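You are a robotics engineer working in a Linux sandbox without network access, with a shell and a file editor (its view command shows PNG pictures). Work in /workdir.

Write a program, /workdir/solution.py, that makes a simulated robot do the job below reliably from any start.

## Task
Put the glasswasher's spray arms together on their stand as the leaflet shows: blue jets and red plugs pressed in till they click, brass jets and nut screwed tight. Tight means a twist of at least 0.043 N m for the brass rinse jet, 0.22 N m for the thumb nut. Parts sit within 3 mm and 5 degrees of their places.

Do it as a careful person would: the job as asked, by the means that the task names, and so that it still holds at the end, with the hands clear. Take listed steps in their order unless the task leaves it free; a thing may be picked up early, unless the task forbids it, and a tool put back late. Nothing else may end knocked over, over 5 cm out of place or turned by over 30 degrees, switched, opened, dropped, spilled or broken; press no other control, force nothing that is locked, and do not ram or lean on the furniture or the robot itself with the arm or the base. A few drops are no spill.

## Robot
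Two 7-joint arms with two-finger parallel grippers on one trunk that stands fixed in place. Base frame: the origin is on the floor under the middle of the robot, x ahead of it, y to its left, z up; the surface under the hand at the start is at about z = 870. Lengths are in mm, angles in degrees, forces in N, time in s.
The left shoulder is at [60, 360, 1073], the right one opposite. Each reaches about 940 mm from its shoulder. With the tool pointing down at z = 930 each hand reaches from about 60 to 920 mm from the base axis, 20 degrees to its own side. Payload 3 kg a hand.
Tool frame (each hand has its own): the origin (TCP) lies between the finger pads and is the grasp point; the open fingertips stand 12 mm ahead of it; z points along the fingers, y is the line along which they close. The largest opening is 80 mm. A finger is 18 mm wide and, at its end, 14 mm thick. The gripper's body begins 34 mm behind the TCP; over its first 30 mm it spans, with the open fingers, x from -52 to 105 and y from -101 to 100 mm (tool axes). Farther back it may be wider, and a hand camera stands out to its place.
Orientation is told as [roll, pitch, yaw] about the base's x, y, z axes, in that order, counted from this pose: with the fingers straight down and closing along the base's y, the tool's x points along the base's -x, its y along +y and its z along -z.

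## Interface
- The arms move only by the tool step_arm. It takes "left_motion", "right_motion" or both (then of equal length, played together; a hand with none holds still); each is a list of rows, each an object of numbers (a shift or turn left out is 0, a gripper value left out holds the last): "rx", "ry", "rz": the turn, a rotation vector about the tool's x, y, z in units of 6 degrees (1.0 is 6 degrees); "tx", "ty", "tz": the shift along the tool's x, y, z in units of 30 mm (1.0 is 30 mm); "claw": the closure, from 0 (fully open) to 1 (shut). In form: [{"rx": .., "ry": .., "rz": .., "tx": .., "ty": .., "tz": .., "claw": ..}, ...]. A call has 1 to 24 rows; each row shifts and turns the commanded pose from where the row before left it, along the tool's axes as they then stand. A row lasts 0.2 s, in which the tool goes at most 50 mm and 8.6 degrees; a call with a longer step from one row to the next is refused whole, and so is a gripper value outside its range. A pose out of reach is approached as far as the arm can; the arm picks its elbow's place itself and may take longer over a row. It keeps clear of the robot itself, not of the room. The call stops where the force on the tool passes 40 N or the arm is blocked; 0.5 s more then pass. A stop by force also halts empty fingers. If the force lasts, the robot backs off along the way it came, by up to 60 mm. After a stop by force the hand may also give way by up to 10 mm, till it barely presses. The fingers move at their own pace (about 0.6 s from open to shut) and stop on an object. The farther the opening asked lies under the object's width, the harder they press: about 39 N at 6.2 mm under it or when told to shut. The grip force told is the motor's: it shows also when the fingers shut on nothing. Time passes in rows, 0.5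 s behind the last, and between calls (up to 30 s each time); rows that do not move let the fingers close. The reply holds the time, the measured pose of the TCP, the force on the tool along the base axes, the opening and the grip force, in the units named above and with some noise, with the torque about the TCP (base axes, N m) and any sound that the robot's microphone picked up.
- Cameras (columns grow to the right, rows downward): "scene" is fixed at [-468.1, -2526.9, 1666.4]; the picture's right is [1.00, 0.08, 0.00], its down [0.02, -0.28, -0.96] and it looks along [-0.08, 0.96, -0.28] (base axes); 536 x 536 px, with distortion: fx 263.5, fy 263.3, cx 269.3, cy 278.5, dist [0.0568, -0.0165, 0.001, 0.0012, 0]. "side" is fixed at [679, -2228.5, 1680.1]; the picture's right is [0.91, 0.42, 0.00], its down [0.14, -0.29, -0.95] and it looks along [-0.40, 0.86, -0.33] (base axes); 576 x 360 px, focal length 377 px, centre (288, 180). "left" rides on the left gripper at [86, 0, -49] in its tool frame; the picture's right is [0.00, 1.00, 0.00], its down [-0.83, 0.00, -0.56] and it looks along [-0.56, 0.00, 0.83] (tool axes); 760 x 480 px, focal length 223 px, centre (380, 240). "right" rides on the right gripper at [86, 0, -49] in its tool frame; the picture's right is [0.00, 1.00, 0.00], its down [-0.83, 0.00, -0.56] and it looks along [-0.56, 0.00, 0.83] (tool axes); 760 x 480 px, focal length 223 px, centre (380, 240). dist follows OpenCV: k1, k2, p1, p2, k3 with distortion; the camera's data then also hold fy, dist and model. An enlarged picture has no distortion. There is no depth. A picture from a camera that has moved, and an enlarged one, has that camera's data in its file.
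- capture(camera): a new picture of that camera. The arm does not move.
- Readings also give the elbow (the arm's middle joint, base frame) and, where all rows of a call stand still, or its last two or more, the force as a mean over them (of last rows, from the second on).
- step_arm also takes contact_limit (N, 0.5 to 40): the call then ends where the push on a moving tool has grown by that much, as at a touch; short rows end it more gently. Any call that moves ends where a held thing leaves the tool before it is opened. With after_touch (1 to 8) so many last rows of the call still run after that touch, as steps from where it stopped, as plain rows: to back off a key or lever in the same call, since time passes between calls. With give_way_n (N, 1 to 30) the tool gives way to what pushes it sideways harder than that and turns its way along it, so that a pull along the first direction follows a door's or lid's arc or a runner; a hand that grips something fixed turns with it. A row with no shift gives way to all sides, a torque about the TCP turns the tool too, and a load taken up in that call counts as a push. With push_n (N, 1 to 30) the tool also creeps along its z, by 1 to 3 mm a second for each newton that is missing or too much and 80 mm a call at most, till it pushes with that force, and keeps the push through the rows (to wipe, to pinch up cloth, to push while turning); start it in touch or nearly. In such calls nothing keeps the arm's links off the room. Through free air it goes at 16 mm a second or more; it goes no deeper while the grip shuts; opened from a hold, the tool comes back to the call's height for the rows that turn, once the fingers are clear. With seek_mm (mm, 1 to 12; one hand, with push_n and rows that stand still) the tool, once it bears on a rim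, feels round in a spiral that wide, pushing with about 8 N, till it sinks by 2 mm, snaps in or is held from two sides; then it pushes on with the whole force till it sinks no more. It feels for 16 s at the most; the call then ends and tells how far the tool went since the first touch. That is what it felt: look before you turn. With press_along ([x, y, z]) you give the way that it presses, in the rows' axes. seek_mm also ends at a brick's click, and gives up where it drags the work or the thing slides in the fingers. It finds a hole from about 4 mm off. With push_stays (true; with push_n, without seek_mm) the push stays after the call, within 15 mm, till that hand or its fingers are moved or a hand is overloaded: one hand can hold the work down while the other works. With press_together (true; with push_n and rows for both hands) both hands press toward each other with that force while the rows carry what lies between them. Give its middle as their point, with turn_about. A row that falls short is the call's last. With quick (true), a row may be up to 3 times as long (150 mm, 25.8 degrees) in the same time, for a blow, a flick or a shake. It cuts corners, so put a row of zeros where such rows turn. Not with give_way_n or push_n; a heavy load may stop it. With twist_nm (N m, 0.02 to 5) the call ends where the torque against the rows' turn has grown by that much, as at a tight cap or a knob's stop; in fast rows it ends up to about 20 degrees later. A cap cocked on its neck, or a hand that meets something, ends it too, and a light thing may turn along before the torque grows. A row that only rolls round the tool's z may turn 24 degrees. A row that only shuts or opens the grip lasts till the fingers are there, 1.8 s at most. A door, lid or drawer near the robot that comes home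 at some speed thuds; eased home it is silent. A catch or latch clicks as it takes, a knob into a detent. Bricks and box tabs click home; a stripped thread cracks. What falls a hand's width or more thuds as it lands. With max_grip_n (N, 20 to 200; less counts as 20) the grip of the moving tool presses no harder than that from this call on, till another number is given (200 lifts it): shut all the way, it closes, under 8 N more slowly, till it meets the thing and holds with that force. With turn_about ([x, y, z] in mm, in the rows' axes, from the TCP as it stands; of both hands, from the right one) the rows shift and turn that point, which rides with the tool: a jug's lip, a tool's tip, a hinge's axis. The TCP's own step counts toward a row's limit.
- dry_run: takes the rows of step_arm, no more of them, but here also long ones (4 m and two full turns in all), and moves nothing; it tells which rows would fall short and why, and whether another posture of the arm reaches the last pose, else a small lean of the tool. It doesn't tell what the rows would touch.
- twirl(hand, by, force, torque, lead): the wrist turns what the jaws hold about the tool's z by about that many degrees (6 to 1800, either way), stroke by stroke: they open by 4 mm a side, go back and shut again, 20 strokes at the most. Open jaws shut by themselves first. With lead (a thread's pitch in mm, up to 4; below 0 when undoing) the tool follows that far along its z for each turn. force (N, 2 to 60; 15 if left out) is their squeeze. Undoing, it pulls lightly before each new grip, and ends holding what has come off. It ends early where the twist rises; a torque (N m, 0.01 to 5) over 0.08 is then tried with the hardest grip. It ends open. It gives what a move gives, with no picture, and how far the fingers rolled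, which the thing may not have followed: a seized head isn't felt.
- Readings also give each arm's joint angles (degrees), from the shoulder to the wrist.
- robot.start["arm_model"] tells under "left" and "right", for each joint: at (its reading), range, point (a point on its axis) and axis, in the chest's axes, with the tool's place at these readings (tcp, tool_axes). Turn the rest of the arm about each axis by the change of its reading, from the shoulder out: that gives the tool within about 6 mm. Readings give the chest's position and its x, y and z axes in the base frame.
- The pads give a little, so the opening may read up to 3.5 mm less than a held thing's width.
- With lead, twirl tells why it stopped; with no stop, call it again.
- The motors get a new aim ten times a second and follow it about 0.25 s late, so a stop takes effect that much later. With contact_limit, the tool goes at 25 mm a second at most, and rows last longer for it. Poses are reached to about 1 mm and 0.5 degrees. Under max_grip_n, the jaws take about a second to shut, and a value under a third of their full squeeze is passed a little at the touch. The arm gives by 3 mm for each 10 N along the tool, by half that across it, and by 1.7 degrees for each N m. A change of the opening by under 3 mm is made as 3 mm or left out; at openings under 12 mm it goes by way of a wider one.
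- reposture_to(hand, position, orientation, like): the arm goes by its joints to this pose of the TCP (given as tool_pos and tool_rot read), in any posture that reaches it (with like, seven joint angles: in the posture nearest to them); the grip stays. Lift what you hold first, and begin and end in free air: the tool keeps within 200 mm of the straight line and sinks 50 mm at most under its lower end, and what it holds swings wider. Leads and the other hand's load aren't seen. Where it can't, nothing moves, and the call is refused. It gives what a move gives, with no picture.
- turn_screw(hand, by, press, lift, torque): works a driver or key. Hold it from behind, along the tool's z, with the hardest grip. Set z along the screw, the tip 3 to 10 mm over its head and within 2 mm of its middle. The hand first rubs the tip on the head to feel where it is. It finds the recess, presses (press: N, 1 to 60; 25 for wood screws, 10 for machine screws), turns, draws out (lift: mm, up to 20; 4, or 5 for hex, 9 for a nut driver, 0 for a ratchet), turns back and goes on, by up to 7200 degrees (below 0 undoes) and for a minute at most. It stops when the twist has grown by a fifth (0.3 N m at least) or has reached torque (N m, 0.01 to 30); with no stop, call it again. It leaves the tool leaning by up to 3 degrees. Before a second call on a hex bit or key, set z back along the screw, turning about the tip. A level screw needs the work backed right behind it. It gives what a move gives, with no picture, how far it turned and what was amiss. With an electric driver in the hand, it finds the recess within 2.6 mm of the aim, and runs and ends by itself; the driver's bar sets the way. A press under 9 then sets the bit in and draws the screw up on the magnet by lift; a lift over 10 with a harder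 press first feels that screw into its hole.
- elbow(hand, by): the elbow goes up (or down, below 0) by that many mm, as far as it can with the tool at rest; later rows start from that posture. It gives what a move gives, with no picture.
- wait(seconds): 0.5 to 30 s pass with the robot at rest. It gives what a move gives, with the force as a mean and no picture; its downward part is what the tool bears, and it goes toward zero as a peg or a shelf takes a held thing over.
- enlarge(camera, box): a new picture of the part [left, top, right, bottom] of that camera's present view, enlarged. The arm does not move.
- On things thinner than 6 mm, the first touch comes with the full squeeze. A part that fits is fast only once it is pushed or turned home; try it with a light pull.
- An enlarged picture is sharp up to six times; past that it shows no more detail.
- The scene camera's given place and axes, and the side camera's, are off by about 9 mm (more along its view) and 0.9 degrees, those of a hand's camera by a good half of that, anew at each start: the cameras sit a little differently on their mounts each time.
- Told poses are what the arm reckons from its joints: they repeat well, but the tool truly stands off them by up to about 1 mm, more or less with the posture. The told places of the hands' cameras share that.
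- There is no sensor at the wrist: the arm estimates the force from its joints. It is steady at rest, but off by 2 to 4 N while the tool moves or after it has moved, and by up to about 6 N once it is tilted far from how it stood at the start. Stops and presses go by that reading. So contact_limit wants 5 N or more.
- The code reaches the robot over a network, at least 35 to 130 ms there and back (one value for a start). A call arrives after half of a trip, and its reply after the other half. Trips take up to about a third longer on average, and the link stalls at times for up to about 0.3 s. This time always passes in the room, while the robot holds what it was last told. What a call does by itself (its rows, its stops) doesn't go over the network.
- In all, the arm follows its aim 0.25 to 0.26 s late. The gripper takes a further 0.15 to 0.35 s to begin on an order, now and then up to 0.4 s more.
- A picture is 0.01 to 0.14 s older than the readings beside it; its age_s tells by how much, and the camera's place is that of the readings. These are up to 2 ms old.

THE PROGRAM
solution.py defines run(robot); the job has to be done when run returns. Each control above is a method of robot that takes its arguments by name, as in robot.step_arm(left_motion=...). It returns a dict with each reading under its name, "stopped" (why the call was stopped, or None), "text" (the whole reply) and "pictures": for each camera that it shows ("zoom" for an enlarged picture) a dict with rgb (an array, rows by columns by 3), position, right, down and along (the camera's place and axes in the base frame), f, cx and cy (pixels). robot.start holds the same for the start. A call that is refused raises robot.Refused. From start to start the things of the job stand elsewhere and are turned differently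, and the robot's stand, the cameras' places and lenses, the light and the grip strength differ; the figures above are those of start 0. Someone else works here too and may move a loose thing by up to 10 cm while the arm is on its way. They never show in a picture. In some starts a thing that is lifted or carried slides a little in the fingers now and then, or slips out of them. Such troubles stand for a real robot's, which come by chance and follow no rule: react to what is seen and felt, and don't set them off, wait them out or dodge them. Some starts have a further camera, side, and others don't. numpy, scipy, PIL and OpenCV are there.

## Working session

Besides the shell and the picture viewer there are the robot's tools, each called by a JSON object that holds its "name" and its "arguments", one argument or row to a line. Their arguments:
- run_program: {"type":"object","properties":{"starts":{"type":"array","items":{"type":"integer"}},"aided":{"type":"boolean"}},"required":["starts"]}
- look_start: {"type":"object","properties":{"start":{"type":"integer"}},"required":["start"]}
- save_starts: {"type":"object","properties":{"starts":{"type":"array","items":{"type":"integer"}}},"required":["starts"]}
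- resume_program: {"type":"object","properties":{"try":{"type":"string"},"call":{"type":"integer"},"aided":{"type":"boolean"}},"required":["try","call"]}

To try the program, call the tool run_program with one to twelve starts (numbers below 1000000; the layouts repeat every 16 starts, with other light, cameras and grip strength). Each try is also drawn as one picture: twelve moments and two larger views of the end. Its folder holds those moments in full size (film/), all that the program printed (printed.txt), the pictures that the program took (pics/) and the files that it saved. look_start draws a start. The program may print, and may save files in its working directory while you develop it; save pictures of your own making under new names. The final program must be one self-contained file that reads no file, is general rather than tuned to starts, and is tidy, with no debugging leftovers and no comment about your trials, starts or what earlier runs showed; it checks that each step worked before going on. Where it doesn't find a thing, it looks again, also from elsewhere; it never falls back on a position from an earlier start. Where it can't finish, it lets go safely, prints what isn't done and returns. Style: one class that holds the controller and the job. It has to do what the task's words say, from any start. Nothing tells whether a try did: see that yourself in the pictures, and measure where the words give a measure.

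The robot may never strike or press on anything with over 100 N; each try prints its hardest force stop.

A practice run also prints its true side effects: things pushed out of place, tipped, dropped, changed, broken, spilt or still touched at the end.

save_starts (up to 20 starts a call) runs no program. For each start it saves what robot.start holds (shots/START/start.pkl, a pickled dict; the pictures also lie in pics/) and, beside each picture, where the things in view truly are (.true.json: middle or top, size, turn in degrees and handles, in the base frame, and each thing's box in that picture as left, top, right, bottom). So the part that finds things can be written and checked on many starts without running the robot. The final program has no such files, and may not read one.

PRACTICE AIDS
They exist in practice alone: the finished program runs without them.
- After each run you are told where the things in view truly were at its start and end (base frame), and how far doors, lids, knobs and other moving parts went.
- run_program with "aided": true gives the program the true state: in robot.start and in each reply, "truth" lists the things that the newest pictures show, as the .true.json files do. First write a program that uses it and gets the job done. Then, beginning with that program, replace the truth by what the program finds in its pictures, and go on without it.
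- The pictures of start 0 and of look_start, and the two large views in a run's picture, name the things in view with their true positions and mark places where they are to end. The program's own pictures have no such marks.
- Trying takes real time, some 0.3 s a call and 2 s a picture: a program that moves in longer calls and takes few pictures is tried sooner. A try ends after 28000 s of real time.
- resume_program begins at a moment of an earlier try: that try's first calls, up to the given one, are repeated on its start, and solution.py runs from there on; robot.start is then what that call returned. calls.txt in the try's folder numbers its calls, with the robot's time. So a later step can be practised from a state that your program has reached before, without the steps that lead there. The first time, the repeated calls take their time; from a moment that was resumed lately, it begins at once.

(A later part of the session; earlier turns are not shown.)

```bash
cd /workdir; ls; ls src dev; wc -l src/*; diff -r my/src_run029 src | head -300
```

```text
__pycache__
dev
my
pics
runs
shots
solution.py
src
start0
dev:
_all.py
base.py
cache.py
d1.py
data.py
drop.py
e1.py
e2.py
e3.py
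e30.py
e31.py
e32.py
e33.py
e34.py
e35.py
e36.py
e37.py
e4.py
e5.py
e6.py
e7.py
ed.py
exp1.py
exp2.py
fit0.py
full.py
helds.py
lib.py
lint.py
mk.sh
mk2.sh
mkexp.py
mkres.py
mont.py
rec.py
rp.py
sim.py
t1.py
t10.py
t11.py
t12.py
t13.py
t14.py
t15.py
t16.py
t17.py
t18.py
t19.py
t19b.py
t2.py
t20.py
t21.py
t22.py
t23.py
t3.py
t4.py
t5.py
t6.py
t7.py
t8.py
t9.py
tr.sh
truth.py
u1.py
u10.py
u11.py
u12.py
u13.py
u14.py
u15.py
u16.py
u17.py
u18.py
u2.py
u20.py
u21.py
u22.py
u23.py
u24.py
u25.py
u26.py
u27.py
u28.py
u3.py
u30.py
u31.py
u32.py
u33.py
u4.py
u5.py
u6.py
u7.py
u8.py
u9.py
vis0.py

src:
a_geometry.py
b_vision.py
c_control.py
d_look.py
e_survey.py
f_plan.py
g_close.py
h_act.py
  326 src/a_geometry.py
  291 src/b_vision.py
  306 src/c_control.py
  157 src/d_look.py
  154 src/e_survey.py
  181 src/f_plan.py
  106 src/g_close.py
  309 src/h_act.py
 1830 total
diff -r my/src_run029/a_geometry.py src/a_geometry.py
188c188
<             twist=None, **traits):
---
>             twist=None, nozzle=False, **traits):
192a193
>     nozzle   whether its tip shows a dark hole
199a201
>     lever    how far from its hub an arm is pushed round, and lag the angle by which it trails the fingers
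202c204
<                  proud=proud, twist=twist, radius=lathes[0].radius, **traits)
---
>                  proud=proud, twist=twist, nozzle=nozzle, radius=lathes[0].radius, **traits)
216c218,219
<                    vivid=False, least=0.42, stances=ANY_HEADING, band=(0, 22.2), seat=48, slack=45, lever=121)
---
>                    vivid=False, least=0.42, stances=ANY_HEADING, band=(0, 22.2), seat=48, slack=45, lever=121,
>                    lag=0.3)
220c223,224
<                    band=(0, 10), seat=23.2, stem=6, arm=WIDE_ARM, radii=(45.5, 75.5, 105.5), proud=1, slack=2.5)
---
>                    band=(0, 10), seat=23.2, stem=6, arm=WIDE_ARM, radii=(45.5, 75.5, 105.5), proud=1, slack=2.5,
>                    nozzle=True)
229c233,234
<                      vivid=False, least=0.45, stances=ANY_HEADING, band=(0, 16), seat=92.2, slack=8, lever=97)
---
>                      vivid=False, least=0.45, stances=ANY_HEADING, band=(0, 16), seat=92.2, slack=8, lever=97,
>                      lag=1.1)
233c238
<                     twist=dict(force=15, torque=0.07, lead=1.25))
---
>                     twist=dict(force=15, torque=0.07, lead=1.25), nozzle=True)
diff -r my/src_run029/b_vision.py src/b_vision.py
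202a203,223
> def trials_for(part, frames):
>     """The shifts and turns about a part's middle, as columns, that bring it to these frames."""
>     pivot = rigid(*middle(part))
>     moves = inv(pivot) @ frames @ inv(part.frame) @ pivot
>     return np.c_[moves[:, :3, 3], Rotation.from_matrix(moves[:, :3, :3]).as_rotvec(degrees=True)].T
> 
> 
> def propped(view, arm, others):
>     """Refit an arm that may have fallen onto something, by scattered trials. Its score is marked down for that."""
>     best, top, scatter = changed(arm, score=0), rigid(z=arm.kind.band[1]), np.random.default_rng(0)
>     for reach in (2, 2, 1, 2, 1, 0.5, 1, 0.5, 0.25, 0.25):
>         depth, *moves = reach * scatter.normal(0, (5, 2.5, 2.5, 2.5, 12, 2, 2), (3000, 7)).T
>         sight = unit(middle(best) - inv(view.room)[:3, 3])
>         frames = rigid(*np.outer(sight, depth)) @ best.frame @ top @ rigid(*moves) @ inv(top)
>         frames = frames[frames[:, 2, 2] > min(0.87, best.frame[2, 2])]
>         found = refit(view, view.room, best, others, (4, 4, 8, 8, 8, 8), trials_for(best, frames), max(reach, 0.6))
>         if found.score > best.score and tilt(found.frame) < 32:
>             best = found
>     return changed(best, score=0.85 * best.score)
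> 
> 
232a254,265
> def wrong_way_round(view, part):
>     """Tell whether the end that a jet turns to the camera belies its stance. Only the tip has a dark hole."""
>     frame, solid = view.room @ part.frame, part.kind.lathes[0]
>     facing = -dot(unit(frame[:3, 3]), frame[:3, 2])
>     if not part.kind.nozzle or abs(facing) < 0.5:
>         return False
>     end = solid.top if facing > 0 else solid.bottom
>     inner, outer = (sample(view.soft, project(view, carry(frame, circles([(r, end)], 0.3)[:, :3]))).max(1)
>                     for r in (0.9, 2.6))
>     return (np.percentile(inner, 20) < 0.87 * np.median(outer)) != (facing > 0)
> 
> 
254c287
<         covered = coverage(view, part, np.zeros((1, 3)))[0]
---
>         covered = coverage(view, part, np.zeros((1, 3)))[0] * (0.65 if wrong_way_round(view, part) else 1)
diff -r my/src_run029/c_control.py src/c_control.py
100a101
>         self.lifted = []  # the kinds of the parts that have been picked up, and so may have fallen
diff -r my/src_run029/e_survey.py src/e_survey.py
71,73c71,75
<         if 60 < tilt(best.frame) < 120:
<             end_for_end = rigid(*centre_of(best), rz=180) @ rigid(*-centre_of(best)) @ best.frame
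<             best = surest([best, refined(changed(best, frame=end_for_end))])
---
>         if kind in ARMS and kind in self.lifted:
>             return surest([self.settle(view, best), propped(view, best, others)])
>         if kind.nozzle or 60 < tilt(best.frame) < 120:
>             end_for_end = best.frame @ rigid(z=kind.lathes[0].top + kind.lathes[0].bottom, ry=180)
>             best = surest([best, refined(changed(best, model=kind, frame=end_for_end))])
diff -r my/src_run029/f_plan.py src/f_plan.py
18a19,20
>         if part.kind in ARMS and self.pinned(part):
>             return []
33a36,40
>     def pinned(self, part):
>         """Tell whether a loose arm reaches under the mounted one, which it would hook if it were lifted."""
>         points = carry(part.frame, part.model.surface)
>         return (height(self.map.tops, points) > np.maximum(points[:, 2] + 25, self.stand[2] + 50)).any()
> 
148c155
<             turns = np.linspace(0, angle, int(abs(angle) / 4) + 2)
---
>             turns = np.linspace(0, angle + kind.lag * np.sign(angle), int(abs(angle) / 4) + 2)
diff -r my/src_run029/g_close.py src/g_close.py
11a12,13
>             if kind in self.lifted:
>                 found = surest([found, propped(view, found, others)])
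47c49
<         frame = rigid(*self.stand + [0, 0, arm.kind.seat], rz=heading(arm.frame[:3, 0]))
---
>         level = changed(arm, frame=rigid(*self.stand + [0, 0, arm.kind.seat], rz=heading(arm.frame[:3, 0])))
49,52c51,52
<         turns = Rotation.from_matrix((rigid(rz=spin) @ frame @ rigid(ry=rock) @ inv(frame))[:, :3, :3])
<         trials = np.r_[np.zeros((3, len(spin))), turns.as_rotvec(degrees=True).T]
<         return track(view, view.room, changed(arm, frame=frame), self.scenery(view, arm),
<                      (0.7, 0.7, 0.5, 2, 2, reach), trials, 1)
---
>         trials = trials_for(level, level.frame @ rigid(rz=spin) @ rigid(ry=rock))
>         return track(view, view.room, level, self.scenery(view, arm), (0.7, 0.7, 0.5, 2, 2, reach), trials, 1)
diff -r my/src_run029/h_act.py src/h_act.py
50a51
>         self.lifted.append(grip.part.kind)
224c225
<             self.arrange(WORK_HEADING, WORK_HEADING - 90, 1.2)
---
>             self.arrange(WORK_HEADING, WORK_HEADING - 90, 1)
```

```bash
cd /workdir; cat src/a_geometry.py
```

```text
"""Assemble the glasswasher's spray arms on their stand, in the order of the leaflet.

The hand cameras find the parts by fitting models of them to the edges in the pictures. Grips and
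paths are planned on a height map of the bench, and each step is checked before the next one.

Lengths are in mm and angles in degrees. The jaws always close level, so a hand's pose is
(x, y, z, pitch, yaw). A body is a record of a model and its 4 x 4 frame.
"""
from functools import partial
from itertools import product
from types import SimpleNamespace as Record

import cv2
import numpy as np
from numpy.linalg import inv, norm
from scipy.spatial.transform import Rotation


# ---------------------------------------------------------------- geometry

def rigid(x=0, y=0, z=0, rx=0, ry=0, rz=0):
    """Frames made of a shift and a rotation vector. The arguments may be arrays."""
    values = np.stack(np.broadcast_arrays(x, y, z, rx, ry, rz), -1).astype(float)
    flat = values.reshape(-1, 6)
    frames = np.tile(np.eye(4), (len(flat), 1, 1))
    frames[:, :3, :3] = Rotation.from_rotvec(flat[:, 3:], degrees=True).as_matrix()
    frames[:, :3, 3] = flat[:, :3]
    return frames.reshape(values.shape[:-1] + (4, 4))


def rotate(frames, vectors):
    return vectors @ np.swapaxes(frames[..., :3, :3], -1, -2)


def carry(frames, points):
    return rotate(frames, points) + frames[..., None, :3, 3]


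def unit(vectors):
    return vectors / (norm(vectors, axis=-1, keepdims=True) + 1e-9)


def dot(a, b):
    return (a * b).sum(-1)


def wrap(angle, period=360):
    return (angle + period / 2) % period - period / 2


def heading(vectors):
    return np.degrees(np.arctan2(vectors[..., 1], vectors[..., 0]))


def tilt(frame):
    """The angle between a frame's z and the vertical."""
    return np.degrees(np.arccos(np.clip(frame[2, 2], -1, 1)))


def span(low, high, step):
    return np.linspace(low, high, max(2, int(np.ceil((high - low) / step)) + 1))


def around(reach, step):
    return np.arange(-round(reach / step), round(reach / step) + 1) * step


def grid(*axes):
    """All combinations of the given values, one row for each axis."""
    return np.array(np.meshgrid(*axes, indexing='ij'), float).reshape(len(axes), -1)


def perimeter(polygon, step):
    corners = np.array(polygon, float)
    return np.vstack([np.linspace(a, b, int(norm(b - a) / step) + 1, endpoint=False)
                      for a, b in zip(corners, np.roll(corners, -1, 0))])


def thin(rows, most):
    return rows[np.linspace(0, len(rows) - 1, min(most, len(rows))).astype(int)]


def tool_frame(poses):
    x, y, z, pitch, yaw = np.moveaxis(np.asarray(poses, float), -1, 0)
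    return rigid(x, y, z, rz=yaw) @ rigid(ry=pitch + 180)


def raised(pose, lift):
    return pose + np.array([0, 0, lift, 0, 0])


# ---------------------------------------------------------------- models

def circles(profile, step):
    """Points and tangents of the circles about z that pass through the given (r, z)."""
    r, z, angle = np.array([(r, z, angle) for r, z in profile for angle in np.linspace(
        0, 2 * np.pi, int(2 * np.pi * r / step) + 1, endpoint=False)]).T
    return np.c_[r * np.cos(angle), r * np.sin(angle), z, -np.sin(angle), np.cos(angle), 0 * z]


def lathe(profile, x=0, faint=()):
    """A turned solid. Its (r, z) profile runs anticlockwise; faint corners show no edge."""
    profile = np.array(profile, float)
    radius, bottom, top = profile[:, 0].max(), profile[:, 1].min(), profile[:, 1].max()
    section = np.zeros((int((top - bottom + 2) * 10), int((radius + 1) * 10)), np.uint8)
    cv2.fillPoly(section, [np.rint((profile - [0, bottom - 1]) * 10).astype(np.int32)], 1)
    spacing = np.sqrt(radius) / 2.5
    flanks = [(r0 + (r1 - r0) * t, z0 + (z1 - z0) * t, (r1 - r0) / (z1 - z0))
              for (r0, z0), (r1, z1) in zip(profile, profile[1:]) if z1 > z0
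              for t in span(0.15, 0.85, spacing / (z1 - z0))]
    rims = circles([corner for i, corner in enumerate(profile) if corner[0] and i not in faint], spacing)
    return Record(at=np.array([x, 0, 0.0]), profile=profile, radius=radius, bottom=bottom, top=top,
                  section=cv2.erode(section, np.ones((5, 5), np.uint8)) > 0,
                  rims=rims, flanks=np.array(flanks), surface=circles(perimeter(profile, 0.7), 0.7)[:, :3])


def model(lathes=(), blocks=(), lines=(), **traits):
    """A thing made of turned solids, blocks (two corners) and drawn lines (two ends)."""
    faces = [grid(span(low[0], high[0], 0.7), span(low[1], high[1], 0.7), [low[2], high[2]]).T
             for low, high in blocks if lathes]
    marks = [np.r_[a + t * (b - a), unit(b - a)] for a, b in np.array(lines, float) for t in span(0, 1, 0.1)]
    return Record(**traits, lathes=lathes, blocks=np.array(blocks, float), lines=np.reshape(marks, (-1, 6)),
                  surface=np.vstack([np.empty((0, 3))] + [s.surface + s.at for s in lathes] + faces))


def crown(shape, most, solids=slice(None)):
    """The edges round the tops of a model's solids, which show from anywhere above."""
    return thin(np.vstack([s.rims[s.rims[:, 2] == s.top] + np.r_[s.at, 0, 0, 0] for s in shape.lathes[solids]]), most)


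def head_of(kind):
    """A part without its stem, which a socket hides."""
    profile = kind.lathes[0].profile
    return model([lathe([(0, 0), *profile[profile[:, 1] >= 0][1:]])], band=kind.band) if kind.stem else kind


def with_insert(shape, kind, socket):
    """An arm's model with one more jet or plug in it."""
    head = lathe(head_of(kind).lathes[0].profile + [0, kind.seat], socket, faint=(1,))
    return model([*shape.lathes, head], shape.blocks, band=shape.band)


def body(shape, frame):
    return Record(model=shape, frame=frame)


def changed(record, **values):
    return Record(**{**vars(record), **values})


def position(thing):
    return thing.frame[:3, 3]


def middle(part):
    """The middle of the band by which a part is gripped."""
    return position(part) + part.frame[:3, 2] * np.mean(part.model.band)


def askew(part):
    """Tell whether a part neither stands nor lies squarely."""
    return abs(wrap(tilt(part.frame), 90)) > 5


def leaning(tilts, headings):
    """Turns that lean z by each of the tilts toward each of the headings."""
    by, toward = grid(tilts, headings)
    return rigid(rz=toward) @ rigid(ry=by)


def sockets(profile, radii):
    return [lathe(profile, side * radius, faint=(0, 1)) for radius in radii for side in (1, -1)]


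def hub(bore, chamfer, radius, top):
    return lathe([(bore, 0), (radius, 0), (radius, top), (chamfer, top), (bore, top + bore - chamfer)], faint=(0,))


UPRIGHT, INVERTED, LYING = leaning([0], [0]), leaning([180], [0]), leaning([90], range(0, 360, 15))
ANY_STANCE = (UPRIGHT, INVERTED, LYING, leaning((20, 40, 65, 115, 140, 160), range(0, 360, 45)))
EITHER_END_UP = (UPRIGHT, LYING[:12], leaning([22], range(0, 360, 45)))
FLAT = (UPRIGHT, leaning([15], range(0, 360, 90)))
ANY_HEADING = (rigid(rz=np.arange(0, 180, 1.5)),)
ANY_COLOUR = [((0, 0, 0), (360, 1, 9))]


def kind_of(name, lathes, blocks=(), count=1, vivid=True, stances=ANY_STANCE, stem=0, arm=None, proud=0,
            twist=None, nozzle=False, **traits):
    """A kind of part.

    colours  ranges of hue (shifted by 30 degrees, so that red does not wrap), saturation and value
    vivid    whether the colour alone gives it away
    nozzle   whether its tip shows a dark hole
    least    the likeness from which it counts as found
    band     the heights between which it is gripped
    seat     the height of its origin when it is home, over the board or over its arm's underside
    stem     how far it reaches into its socket; these lie at radii along its arm
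    proud    how far over its seat it rests until it is pressed or screwed home
    slack    how far over that it may be let go
    twist    how it is screwed tight
    lever    how far from its hub an arm is pushed round, and lag the angle by which it trails the fingers
    """
    return model(lathes, blocks, name=name, count=count, vivid=vivid, stances=stances, stem=stem, arm=arm,
                 proud=proud, twist=twist, nozzle=nozzle, radius=lathes[0].radius, **traits)


STAND = model([lathe([(0, 0), (65, 0), (65, 12.8), (61, 16.9), (0, 16.9)]),
               lathe([(0, 16.9), (22, 16.9), (20, 40), (0, 40)]),
               lathe([(0, 40), (8, 40), (8, 107.5), (6.6, 109.4), (3.9, 109.4), (3.9, 125), (2.8, 127.4),
                      (0, 127.4)], faint=(1, 4))],
              name='stand', colours=[((242, 0.35, 0), (262, 0.75, 1.9))], band=(110, 127.4), top=127.4)
RING = kind_of('white ring', [hub(8.5, 9.5, 18, 8)], colours=[((0, 0, 1.6), (360, 0.2, 9))], vivid=False,
               least=0.55, stances=FLAT, band=(0, 8), seat=40, slack=55)
WIDE_ARM = kind_of('wide arm', [hub(8.3, 9.9, 22.9, 22.2)]
                   + sockets([(4.3, 16), (8.5, 16), (8.5, 23.2), (5.3, 23.2), (4.3, 22.3)], (45.5, 75.5, 105.5))
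                   + sockets([(6.7, 16), (11, 16), (11, 23.2), (7.6, 23.2), (6.7, 22.3)], (136,)),
                   [((-151, -14, 0), (-20, 14, 16)), ((20, -14, 0), (151, 14, 16))], colours=ANY_COLOUR,
                   vivid=False, least=0.42, stances=ANY_HEADING, band=(0, 22.2), seat=48, slack=45, lever=121,
                   lag=0.3)
BLUE_JET = kind_of('blue jet', [lathe([(0, -6), (3.2, -6), (4.1, -4.9), (4.1, 0), (7.5, 0), (7.5, 10), (4, 13.5),
                                       (0, 13.5)])], count=6,
                   colours=[((236, 0.585, 0.6), (262, 1, 9)), ((236, 0.7, 0.15), (266, 1, 9))], least=0.33,
                   band=(0, 10), seat=23.2, stem=6, arm=WIDE_ARM, radii=(45.5, 75.5, 105.5), proud=1, slack=2.5,
                   nozzle=True)
PLUG = kind_of('red plug', [lathe([(0, -6), (5.6, -6), (6.5, -4.9), (6.5, 0), (10.5, 0), (10.5, 8.8), (9, 10.4),
                                   (0, 10.4)])], count=2, colours=[((20, 0.6, 0.5), (41, 1, 9))], least=0.35,
               band=(0, 8.8), seat=23.2, stem=6, arm=WIDE_ARM, radii=(136,), proud=1, slack=2.5)
SLEEVE = kind_of('green sleeve', [hub(8.5, 9.5, 13.5, 22)], colours=[((135, 0.38, 0.1), (195, 1, 9))], least=0.42,
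                 stances=EITHER_END_UP, band=(0, 22), seat=70.2, slack=25)
NARROW_ARM = kind_of('narrow arm', [hub(8.5, 10, 17, 16)]
                     + sockets([(4.35, 12), (7.5, 12), (7.5, 18.7), (5, 18.7), (4.35, 18)], (62, 132)),
                     [((-145, -8, 0), (-15, 8, 12)), ((15, -8, 0), (145, 8, 12))], colours=ANY_COLOUR,
                     vivid=False, least=0.45, stances=ANY_HEADING, band=(0, 16), seat=92.2, slack=8, lever=97,
                     lag=1.1)
BRASS_JET = kind_of('brass jet', [lathe([(0, -5.5), (3, -5.5), (4, -4.3), (4, 0), (7.5, 0), (7.5, 10), (4, 13.5),
                                         (0, 13.5)])], count=4, colours=[((42, 0.47, 0.15), (92, 1, 9))], least=0.33,
                    band=(0, 10), seat=18.7, stem=5.5, arm=NARROW_ARM, radii=(62, 132), proud=4, slack=0.2,
                    twist=dict(force=15, torque=0.07, lead=1.25), nozzle=True)
WASHER = kind_of('washer', [lathe([(4.5, 0), (14, 0), (14, 3), (4.5, 3)], faint=(0,))],
                 colours=[((0, 0, 0.6), (360, 0.3, 9))], vivid=False, least=0.58, stances=FLAT, band=(0, 3),
                 seat=109.4, slack=6)
NUT = kind_of('thumb nut', [lathe([(4.35, 0), (10.5, 0), (10.5, 6), (17, 6), (17, 18), (4.35, 18)])],
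              colours=[((0, 0, 0), (360, 0.5, 0.7))], least=0.24, band=(6, 18), seat=112.4, proud=7.6, slack=4,
              twist=dict(force=20, torque=0.3, lead=1.25))
LEAFLET_ORDER = (RING, WIDE_ARM, BLUE_JET, PLUG, SLEEVE, NARROW_ARM, BRASS_JET, WASHER, NUT)
ARMS = (WIDE_ARM, NARROW_ARM)

# Blocks on the board as (x from, x to, y from, y to, top), relative to the foot of the stand.
TABLE_TOP, HOLDER_TOP = -8, 9
HOLDERS = ((54, 76, -300, -150), (-1, 21, 150, 260), (54, 76, 150, 260), (-5, 25, 285, 315), (50, 80, 285, 315),
           (-6, 16, -136, -114), (-3, 13, -258, -242))
BOARD = ((-90, 178, -360, 360, 0), *((*holder, HOLDER_TOP) for holder in HOLDERS))
PINS = ((-3, 13, -133, -117, 17), (1, 9, -254, -246, 16))
# The bench round the board holds bottles, cloths and plates. The hands stay over these blocks.
KEEP_OUT = ((185, 700, -900, -325, 285), (270, 700, -900, 900, 55), (330, 700, -900, 900, 260),
            (-250, 700, 440, 900, 30))
LEAFLET_LEAN, LEAFLET_HEIGHT = 31, 268


# ---------------------------------------------------------------- the robot's shape

SIDES = {'left': 1, 'right': -1}
CAMERA_MOUNT = rigid(86, 0, -49, ry=-34.17) @ rigid(rz=90)
PAD_HALF_WIDTH, PAD_TOP, PAD_TIP, FULL_OPENING = 8.75, -5.3, 12.3, 80


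def extrusion(polygon, low, high, step, jaw=False):
    """Points of an (x, z) outline drawn out along y. A last column tells how they move with the jaws."""
    points = np.array([(x, y, z, jaw) for x, z in perimeter(polygon, step) for y in span(low, high, step)])
    return np.vstack([points, points * [1, -1, 1, -1]])


def rectangle(x0, x1, z0, z1):
    return (x0, z0), (x1, z0), (x1, z1), (x0, z1)


FINGERS = np.vstack([
    extrusion(rectangle(-PAD_HALF_WIDTH, PAD_HALF_WIDTH, PAD_TOP, PAD_TIP), 0, 14.2, 2.5, True),
    extrusion(rectangle(-7, 7, -22, -10), 11, 18, 4, True),
    extrusion(rectangle(-8, 8, -34, -20), 12, 25, 4, True)])
HAND = np.vstack([
    extrusion([(-15, -34), (15, -34), (26, -90), (-26, -90)], 0, 88, 9),
    extrusion([(-17, -46), (17, -46), (26, -90), (-26, -90)], 94, 99, 9),
    extrusion(rectangle(-52, -30, -84, -46), 0, 15, 9),
    extrusion([(72, -54), (93, -40), (105, -57), (84, -72)], 0, 18, 9)])


def jaws(opening):
    """The hand as its own camera sees it, with the edges of the pads as lines."""
    inner, half = opening / 2, PAD_HALF_WIDTH
    blocks = [((-9.5, inner - 0.3, -6), (9.5, inner + 15, 13)), ((-11, inner + 6, -34), (11, inner + 28, -5))]
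    lines = [((half, inner + 9.4, -4), (half, inner + 9.4, 7)),
             ((1 - half, inner + 8.4, PAD_TOP), (half - 1, inner + 8.4, PAD_TOP)),
             ((-half, inner + 1.5, PAD_TOP), (-half, inner + 7, PAD_TOP)),
             ((half, inner + 3, PAD_TOP), (half, inner + 8, PAD_TOP)),
             ((half, inner + 2, 9.3), (half, inner + 8, 9.3))]
    blocks, lines = (np.vstack([pairs, np.multiply(pairs, [1, -1, 1])]) for pairs in (blocks, lines))
    return model(blocks=[*blocks, ((-17, -101, -90), (17, 101, -33))]), model(lines=lines)


def posture(hand, poses):
    """The arm with its elbow up: its room to the nearest limit, and points on its wrist and forearm."""
    def across(vectors, axes):
        return unit(vectors - axes * dot(vectors, axes)[..., None])

    frames, shoulder = tool_frame(poses), np.array([60, 360 * SIDES[hand], 1073])
    axis = frames[..., :3, 2]
    flange = frames[..., :3, 3] - 207 * axis
    forearm = unit(flange - shoulder)
    for _ in range(4):
        inward = -across(forearm, axis)
        wrist = flange + 88 * inward
        line, reach = unit(wrist - shoulder), norm(wrist - shoulder, axis=-1)
        bend = np.arccos(np.clip((reach ** 2 + 393 ** 2 - 327 ** 2) / (2 * 393 * reach), -1, 1))[..., None] + 0.21
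        forearm = line * np.cos(bend) - across(np.array([0, 0, 1.0]), line) * np.sin(bend)
    hinge, azimuth = np.cross(inward, axis), heading(line)
    joint5 = np.degrees(np.arccos(np.clip(dot(hinge, unit(np.cross(line, [0, 0, 1.0]))), -1, 1)))
    joint6 = np.degrees(np.arctan2(-dot(forearm, inward), dot(forearm, axis)))
    joint7 = np.degrees(np.arctan2(dot(inward, frames[..., :3, 1]), dot(inward, frames[..., :3, 0])))
    nominal = poses[..., 4] - azimuth
    joint7 = SIDES[hand] * (nominal + wrap(joint7 - nominal))
    room = np.min([708 - reach, reach - 270, 115 - joint5, 2 * (joint6 - 10), joint7 + 197, 107 - joint7], 0)
    centres = ([flange + step * axis for step in (-20, 30, 75)]
               + [wrist + side * hinge - back * forearm for side in (-70, 0, 70) for back in (0, 60)]
               + [wrist - back * forearm for back in (120, 180, 240, 300)])
    return room, np.stack(centres, -2)
```

```bash
cd /workdir; cat src/b_vision.py
```

```text
# ---------------------------------------------------------------- pictures
# Frames are given in the camera's axes here; view.room and view.tool lead there.

def project(view, points):
    return points[..., :2] / np.maximum(points[..., 2:], 1) * view.focal + view.centre


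def back_project(view, pixels, level):
    """The points of the room, at this height, that the pixels show."""
    camera = inv(view.room)
    rays = rotate(camera, np.c_[(pixels - view.centre) / view.focal, np.ones(len(pixels))])
    return camera[:3, 3] + rays * (level - camera[2, 3]) / np.minimum(rays[:, 2:], -0.05)


def sample(image, pixels):
    """The nearest pixels' values; outside the picture, those of its border."""
    column = np.clip(pixels[..., 0] + 0.5, 0, image.shape[1] - 1).astype(int)
    row = np.clip(pixels[..., 1] + 0.5, 0, image.shape[0] - 1).astype(int)
    return image[row, column]


def in_sight(view, points, others):
    """Tell which points lie in the picture and are hidden by none of the other bodies."""
    pixels = project(view, points)
    seen = (points[:, 2] > 20) & ((pixels > 3) & (pixels < np.array(view.soft.shape[1::-1]) - 4)).all(1)
    for other in others:
        back = inv(other.frame)
        index = np.flatnonzero(seen)
        start = carry(back, points[index])
        way, length = unit(back[:3, 3] - start), norm(points[index], axis=1)
        for corners in other.model.blocks:
            hits = (corners[:, None] - start) / (way + 1e-12)
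            enter, leave = hits.min(0).max(1), hits.max(0).min(1)
            seen[index[np.minimum(leave, length) > np.maximum(enter, 0) + 0.5]] = False
        for solid in other.model.lathes:
            size = np.hypot(solid.radius, (solid.top - solid.bottom) / 2)
            offset = solid.at + [0, 0, (solid.top + solid.bottom) / 2] - start
            along = dot(offset, way)
            near = (dot(offset, offset) - along ** 2 < size ** 2) & (along > -size) & (along < length)
            steps = np.maximum(along[near, None] + np.linspace(-size, size, 48), 0)
            x, y, z = np.moveaxis(start[near, None] + way[near, None] * steps[..., None] - solid.at, -1, 0)
            inside = sample(solid.section, np.stack([np.hypot(x, y), z - solid.bottom + 1], -1) * 10)
            seen[index[near][inside.any(1)]] = False
    return seen


def outline(view, shape, frame, others, most=400, streaks=False):
    """The visible edges of a model, as rows of a point and a tangent in the model's own axes.

    With streaks, the lines along its round faces that light and shade follow take their place.
    """
    edges = [shape.lines]
    for solid in shape.lathes:
        eye = inv(frame)[:3, 3] - solid.at
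        r, z, slope = solid.flanks.T
        cosine = (r + slope * (eye[2] - z)) / (np.hypot(eye[0], eye[1]) + 1e-6)
        own = [] if streaks else [solid.rims]
        for side in span(-0.8, 0.8, 0.3) if streaks else (1, -1):
            angle = np.arctan2(eye[1], eye[0]) + side * np.arccos(np.clip(cosine, -1, 1))
            c, s = np.cos(angle), np.sin(angle)
            own.append(np.c_[r * c, r * s, z, slope * c, slope * s, np.ones_like(z)][abs(cosine) < 1])
        edges.append(np.vstack(own) + np.r_[solid.at, 0, 0, 0])
    edges = np.vstack(edges)
    edges = thin(edges[in_sight(view, carry(frame, edges[:, :3]), [])], 2 * most)
    return thin(edges[in_sight(view, carry(frame, edges[:, :3]), [body(shape, frame), *others])], most)


def image_edges(view, edges, frames):
    """Where the edges fall in the picture, and their directions there."""
    points, tangents = carry(frames, edges[:, :3]), rotate(frames, edges[:, 3:])
    return project(view, points), unit(tangents[..., :2] * points[..., 2:] - points[..., :2] * tangents[..., 2:])


def edge_field(view, blur):
    """The direction of the picture's edges at this scale, as a doubled angle of length 0 to 1."""
    blur = 2 ** (round(2 * np.log2(max(blur, 0.7))) / 2)
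    if blur not in view.fields:
        smooth = cv2.GaussianBlur(view.soft, (0, 0), 0.6 * blur)
        dx, dy = (cv2.Sobel(smooth, -1, *axis, scale=1 / 8) for axis in ((1, 0), (0, 1)))
        xx, yy, xy = ((a * b).sum(2) for a, b in ((dx, dx), (dy, dy), (dx, dy)))
        field = np.dstack([yy - xx, -2 * xy]) / (xx + yy + 25 / (1 + 0.36 * blur ** 2))[..., None]
        field = cv2.GaussianBlur(field, (0, 0), 0.6 * blur)
        field[[0, -1]] = field[:, [0, -1]] = 0
        view.fields[blur] = field
    return view.fields[blur]


def agreement(view, edges, frames, blur):
    """How well the picture's edges follow a model's in each of the frames: 1 at best."""
    pixels, ways = image_edges(view, edges, frames)
    field, (c, s) = sample(edge_field(view, blur), pixels), np.moveaxis(ways, -1, 0)
    return (field[..., 0] * (c * c - s * s) + field[..., 1] * 2 * c * s).sum(-1) / max(len(edges), 12)


def colour_mask(view, shape, scale=2):
    """The pixels of a kind's colour, with the gaps that highlights leave at this scale filled in."""
    size = 2 * int(max(1.7 * scale, 3)) + 1
    if (shape.name, size) not in view.masks:
        mask = np.max([cv2.inRange(view.hsv, *colour) for colour in shape.colours], 0)
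        mask = cv2.morphologyEx(mask, cv2.MORPH_CLOSE, cv2.getStructuringElement(cv2.MORPH_ELLIPSE, (size, size)))
        view.masks[shape.name, size] = np.pad(mask[1:-1, 1:-1] > 0, 1)
    return view.masks[shape.name, size]


def nearest_edges(view, pixels, normals, window):
    """Search along the normals for the picture's edges; give their places and their strength."""
    offsets = around(window + 1, 0.5)
    across = np.c_[-normals[:, 1], normals[:, 0]]
    profile = 0
    for side in (-1.5, 0, 1.5):
        spots = (pixels + side * across)[:, None] + normals[:, None] * offsets[:, None]
        profile += cv2.remap(view.soft, spots.astype(np.float32), None, cv2.INTER_LINEAR,
                             borderMode=cv2.BORDER_REPLICATE) / 3
    slope = norm(profile[:, 2:] - profile[:, :-2], axis=2)
    before, here, after, offsets = slope[:, :-2], slope[:, 1:-1], slope[:, 2:], offsets[2:-2]
    peaks = here * ((here > before) & (here >= after))
    best = np.arange(len(pixels)), np.argmax(peaks * np.exp(-1.5 * (offsets / window) ** 2), 1)
    a, b, c = before[best], here[best], after[best]
    offset = offsets[best[1]] + 0.5 * np.clip((a - c) / (2 * (a - 2 * b + c) - 1e-6), -0.5, 0.5)
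    return pixels + normals * offset[:, None], np.clip((peaks[best] - 3) / 10, 0, 1)


def sighting(view, shape, place, others):
    """A model in a picture. place gives its frame from the values that are to be found."""
    return Record(view=view, model=shape, place=place, others=others)


def edges_of(seen, values, most=400):
    return outline(seen.view, seen.model, seen.place(values), seen.others, most)


def pixels_per_mm(seen, edges, values):
    return seen.view.focal / np.median(carry(seen.place(values), edges[:, :3])[:, 2])


def best_of(seen, guess, trials, tolerance):
    """Of the trial values (columns) near a guess, those that agree best with the picture."""
    edges = edges_of(seen, guess, 100)
    if not len(edges):
        return guess
    blur = tolerance * pixels_per_mm(seen, edges, guess)
    return trials[:, agreement(seen.view, edges, seen.place(trials), blur).argmax()]


def fit(sightings, guess, spread, start=None, windows=(7, 5, 3.5, 2.5)):
    """The values that lay the models' edges on the pictures', held to the guess within spread."""
    guess = np.array(guess, float)
    values = guess if start is None else start
    stiffness = 4 / np.array(spread, float) ** 2
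    nudges = np.c_[np.zeros(len(guess)), 0.01 * np.eye(len(guess))]
    for window in windows:
        matches = []
        for seen in sightings:
            edges = edges_of(seen, values)
            if len(edges):
                pixels, ways = image_edges(seen.view, edges, seen.place(values))
                normals = ways[:, ::-1] * [1, -1]
                matches.append((seen, edges[:, :3], normals, *nearest_edges(seen.view, pixels, normals, window)))
        for _ in range(3):
            curvature, gradient = np.diag(stiffness), stiffness * (values - guess)
            for seen, points, normals, targets, strength in matches:
                pixels = project(seen.view, carry(seen.place(values[:, None] + nudges), points))
                errors = dot(pixels - targets, normals)
                slopes = (errors[1:] - errors[0]) / 0.01
                weighted = slopes * strength / (1 + (3 * errors[0] / window) ** 2)
                curvature, gradient = curvature + weighted @ slopes.T, gradient + weighted @ errors[0]
            values = values - np.linalg.solve(curvature, gradient)
    return values


def quality(seen, values):
    """The share of a model's visible edges that the picture shows at their place."""
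    edges = edges_of(seen, values)
    if not len(edges):
        return 0
    return agreement(seen.view, edges, seen.place(values), 0.15 * pixels_per_mm(seen, edges, values))


# ---------------------------------------------------------------- finding parts
# From here on a part's frame is given in the axes of the room, or of the tool while it is held.

def refit(view, axes, part, others, spread, trials=None, tolerance=1.5):
    """Shift and turn a part about its middle till it fits a view. Gives it anew, with a score."""
    pivot = rigid(*middle(part))
    seen = sighting(view, part.model, lambda v: axes @ pivot @ rigid(*v) @ inv(pivot) @ part.frame, others)
    values = np.zeros(6) if trials is None else best_of(seen, np.zeros(6), trials, tolerance)
    scale = view.focal / max((axes @ pivot)[2, 3], 20)
    values = fit([seen], np.zeros(6), spread, values, np.clip(scale * np.array([2, 1.2, 0.7, 0.4]), 2, 12))
    return changed(part, frame=inv(axes) @ seen.place(values), score=quality(seen, values))


def surest(parts):
    return max(parts, key=lambda part: part.score, default=None)


def track(view, axes, part, others, spread, trials, tolerance):
    """Refit a part both from where it was and from the best of the trials. The better fit counts."""
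    return surest(refit(view, axes, part, others, spread, *search) for search in ((), (trials, tolerance)))


def trials_for(part, frames):
    """The shifts and turns about a part's middle, as columns, that bring it to these frames."""
    pivot = rigid(*middle(part))
    moves = inv(pivot) @ frames @ inv(part.frame) @ pivot
    return np.c_[moves[:, :3, 3], Rotation.from_matrix(moves[:, :3, :3]).as_rotvec(degrees=True)].T


def propped(view, arm, others):
    """Refit an arm that may have fallen onto something, by scattered trials. Its score is marked down for that."""
    best, top, scatter = changed(arm, score=0), rigid(z=arm.kind.band[1]), np.random.default_rng(0)
    for reach in (2, 2, 1, 2, 1, 0.5, 1, 0.5, 0.25, 0.25):
        depth, *moves = reach * scatter.normal(0, (5, 2.5, 2.5, 2.5, 12, 2, 2), (3000, 7)).T
        sight = unit(middle(best) - inv(view.room)[:3, 3])
        frames = rigid(*np.outer(sight, depth)) @ best.frame @ top @ rigid(*moves) @ inv(top)
        frames = frames[frames[:, 2, 2] > min(0.87, best.frame[2, 2])]
        found = refit(view, view.room, best, others, (4, 4, 8, 8, 8, 8), trials_for(best, frames), max(reach, 0.6))
        if found.score > best.score and tilt(found.frame) < 32:
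            best = found
    return changed(best, score=0.85 * best.score)


def scale_at(view, frame):
    return view.focal / max((view.room @ frame)[2, 3], 20)


def coverage(view, part, shifts):
    """How well a part's silhouette covers the patch of its colour under each shift: about 1 at best."""
    points = carry(view.room @ part.frame, part.model.surface)
    centre, scale = points.mean(0), scale_at(view, part.frame)
    cells = np.rint(project(view, centre + 0.92 * (points - centre)) / (0.8 * scale))
    cells = np.unique(cells @ [1, 1j]).view(float).reshape(-1, 2) * 0.8 * scale
    moves = project(view, centre + rotate(view.room, shifts)) - project(view, centre)
    hits = (2.0 * sample(colour_mask(view, part.kind, scale), cells + moves[:, None]) - 0.9).sum(1)
    return np.maximum(hits, 0) * unit(centre)[2] ** 2 / (6 * part.kind.radius ** 2)


def streakiness(view, part):
    """How well light and shade follow a part's round faces: 0 to 2."""
    frame = view.room @ part.frame
    return 1 + agreement(view, outline(view, part.model, frame, [], 100, True), frame, 0.3 * scale_at(view, part.frame))


def evidence(view, part, others):
    """The length of the picture's edges that a part accounts for, in lengths of its circumference."""
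    frame, scale = view.room @ part.frame, scale_at(view, part.frame)
    edges = outline(view, part.model, frame, others)
    cells = np.rint(image_edges(view, edges, frame)[0] / (1.5 * scale))
    edges = edges[np.unique(cells @ [1, 1j], return_index=True)[1]]
    return max(agreement(view, edges, frame, 0.15 * scale), 0) * len(edges) / (5 * part.kind.radius)


def wrong_way_round(view, part):
    """Tell whether the end that a jet turns to the camera belies its stance. Only the tip has a dark hole."""
    frame, solid = view.room @ part.frame, part.kind.lathes[0]
    facing = -dot(unit(frame[:3, 3]), frame[:3, 2])
    if not part.kind.nozzle or abs(facing) < 0.5:
        return False
    end = solid.top if facing > 0 else solid.bottom
    inner, outer = (sample(view.soft, project(view, carry(frame, circles([(r, end)], 0.3)[:, :3]))).max(1)
                    for r in (0.9, 2.6))
    return (np.percentile(inner, 20) < 0.87 * np.median(outer)) != (facing > 0)


def first_guesses(view, kind, stances, point, reach):
    """The likeliest few of these stances, each shifted to where it suits the view best."""
    pixel, scale = project(view, carry(view.room, point[None])), scale_at(view, rigid(*point))
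    shifts = back_project(view, pixel + scale * grid(*[around(reach, 1.25)] * 2).T, point[2]) - point
    shape, moves, guesses = head_of(kind) if stances is UPRIGHT else kind, rigid(*shifts.T), []
    for stance in stances:
        part = Record(kind=kind, model=shape, frame=rigid(*point) @ stance @ rigid(z=-np.mean(kind.band)),
                      fitted=False, stagings=0)
        edges = outline(view, shape, view.room @ part.frame, [], 70) if kind.vivid else crown(kind, 70)
        scores = agreement(view, edges, view.room @ moves @ part.frame, scale)
        if kind.vivid:
            scores = (1 + scores) * coverage(view, part, shifts)
        part.frame = moves[scores.argmax()] @ part.frame
        part.score = scores.max() * (streakiness(view, part) if kind.vivid else 1)
        guesses.append(part)
    return sorted(guesses, key=lambda part: -part.score)[:5 if kind.vivid else 2]


def likeness(view, part, others):
    """How surely a view shows a part just so."""
    if part.kind.vivid:
        covered = coverage(view, part, np.zeros((1, 3)))[0] * (0.65 if wrong_way_round(view, part) else 1)
        return 0.5 * np.sqrt(evidence(view, part, others)) * covered * streakiness(view, part)
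    tops = carry(view.room @ part.frame, crown(part.model, 70)[:, :3] * [0.9, 0.9, 1] + [0, 0, 0.5])
    shown = in_sight(view, tops, others) & sample(colour_mask(view, part.kind), project(view, tops))
    return part.score * shown.mean() ** 0.3
```

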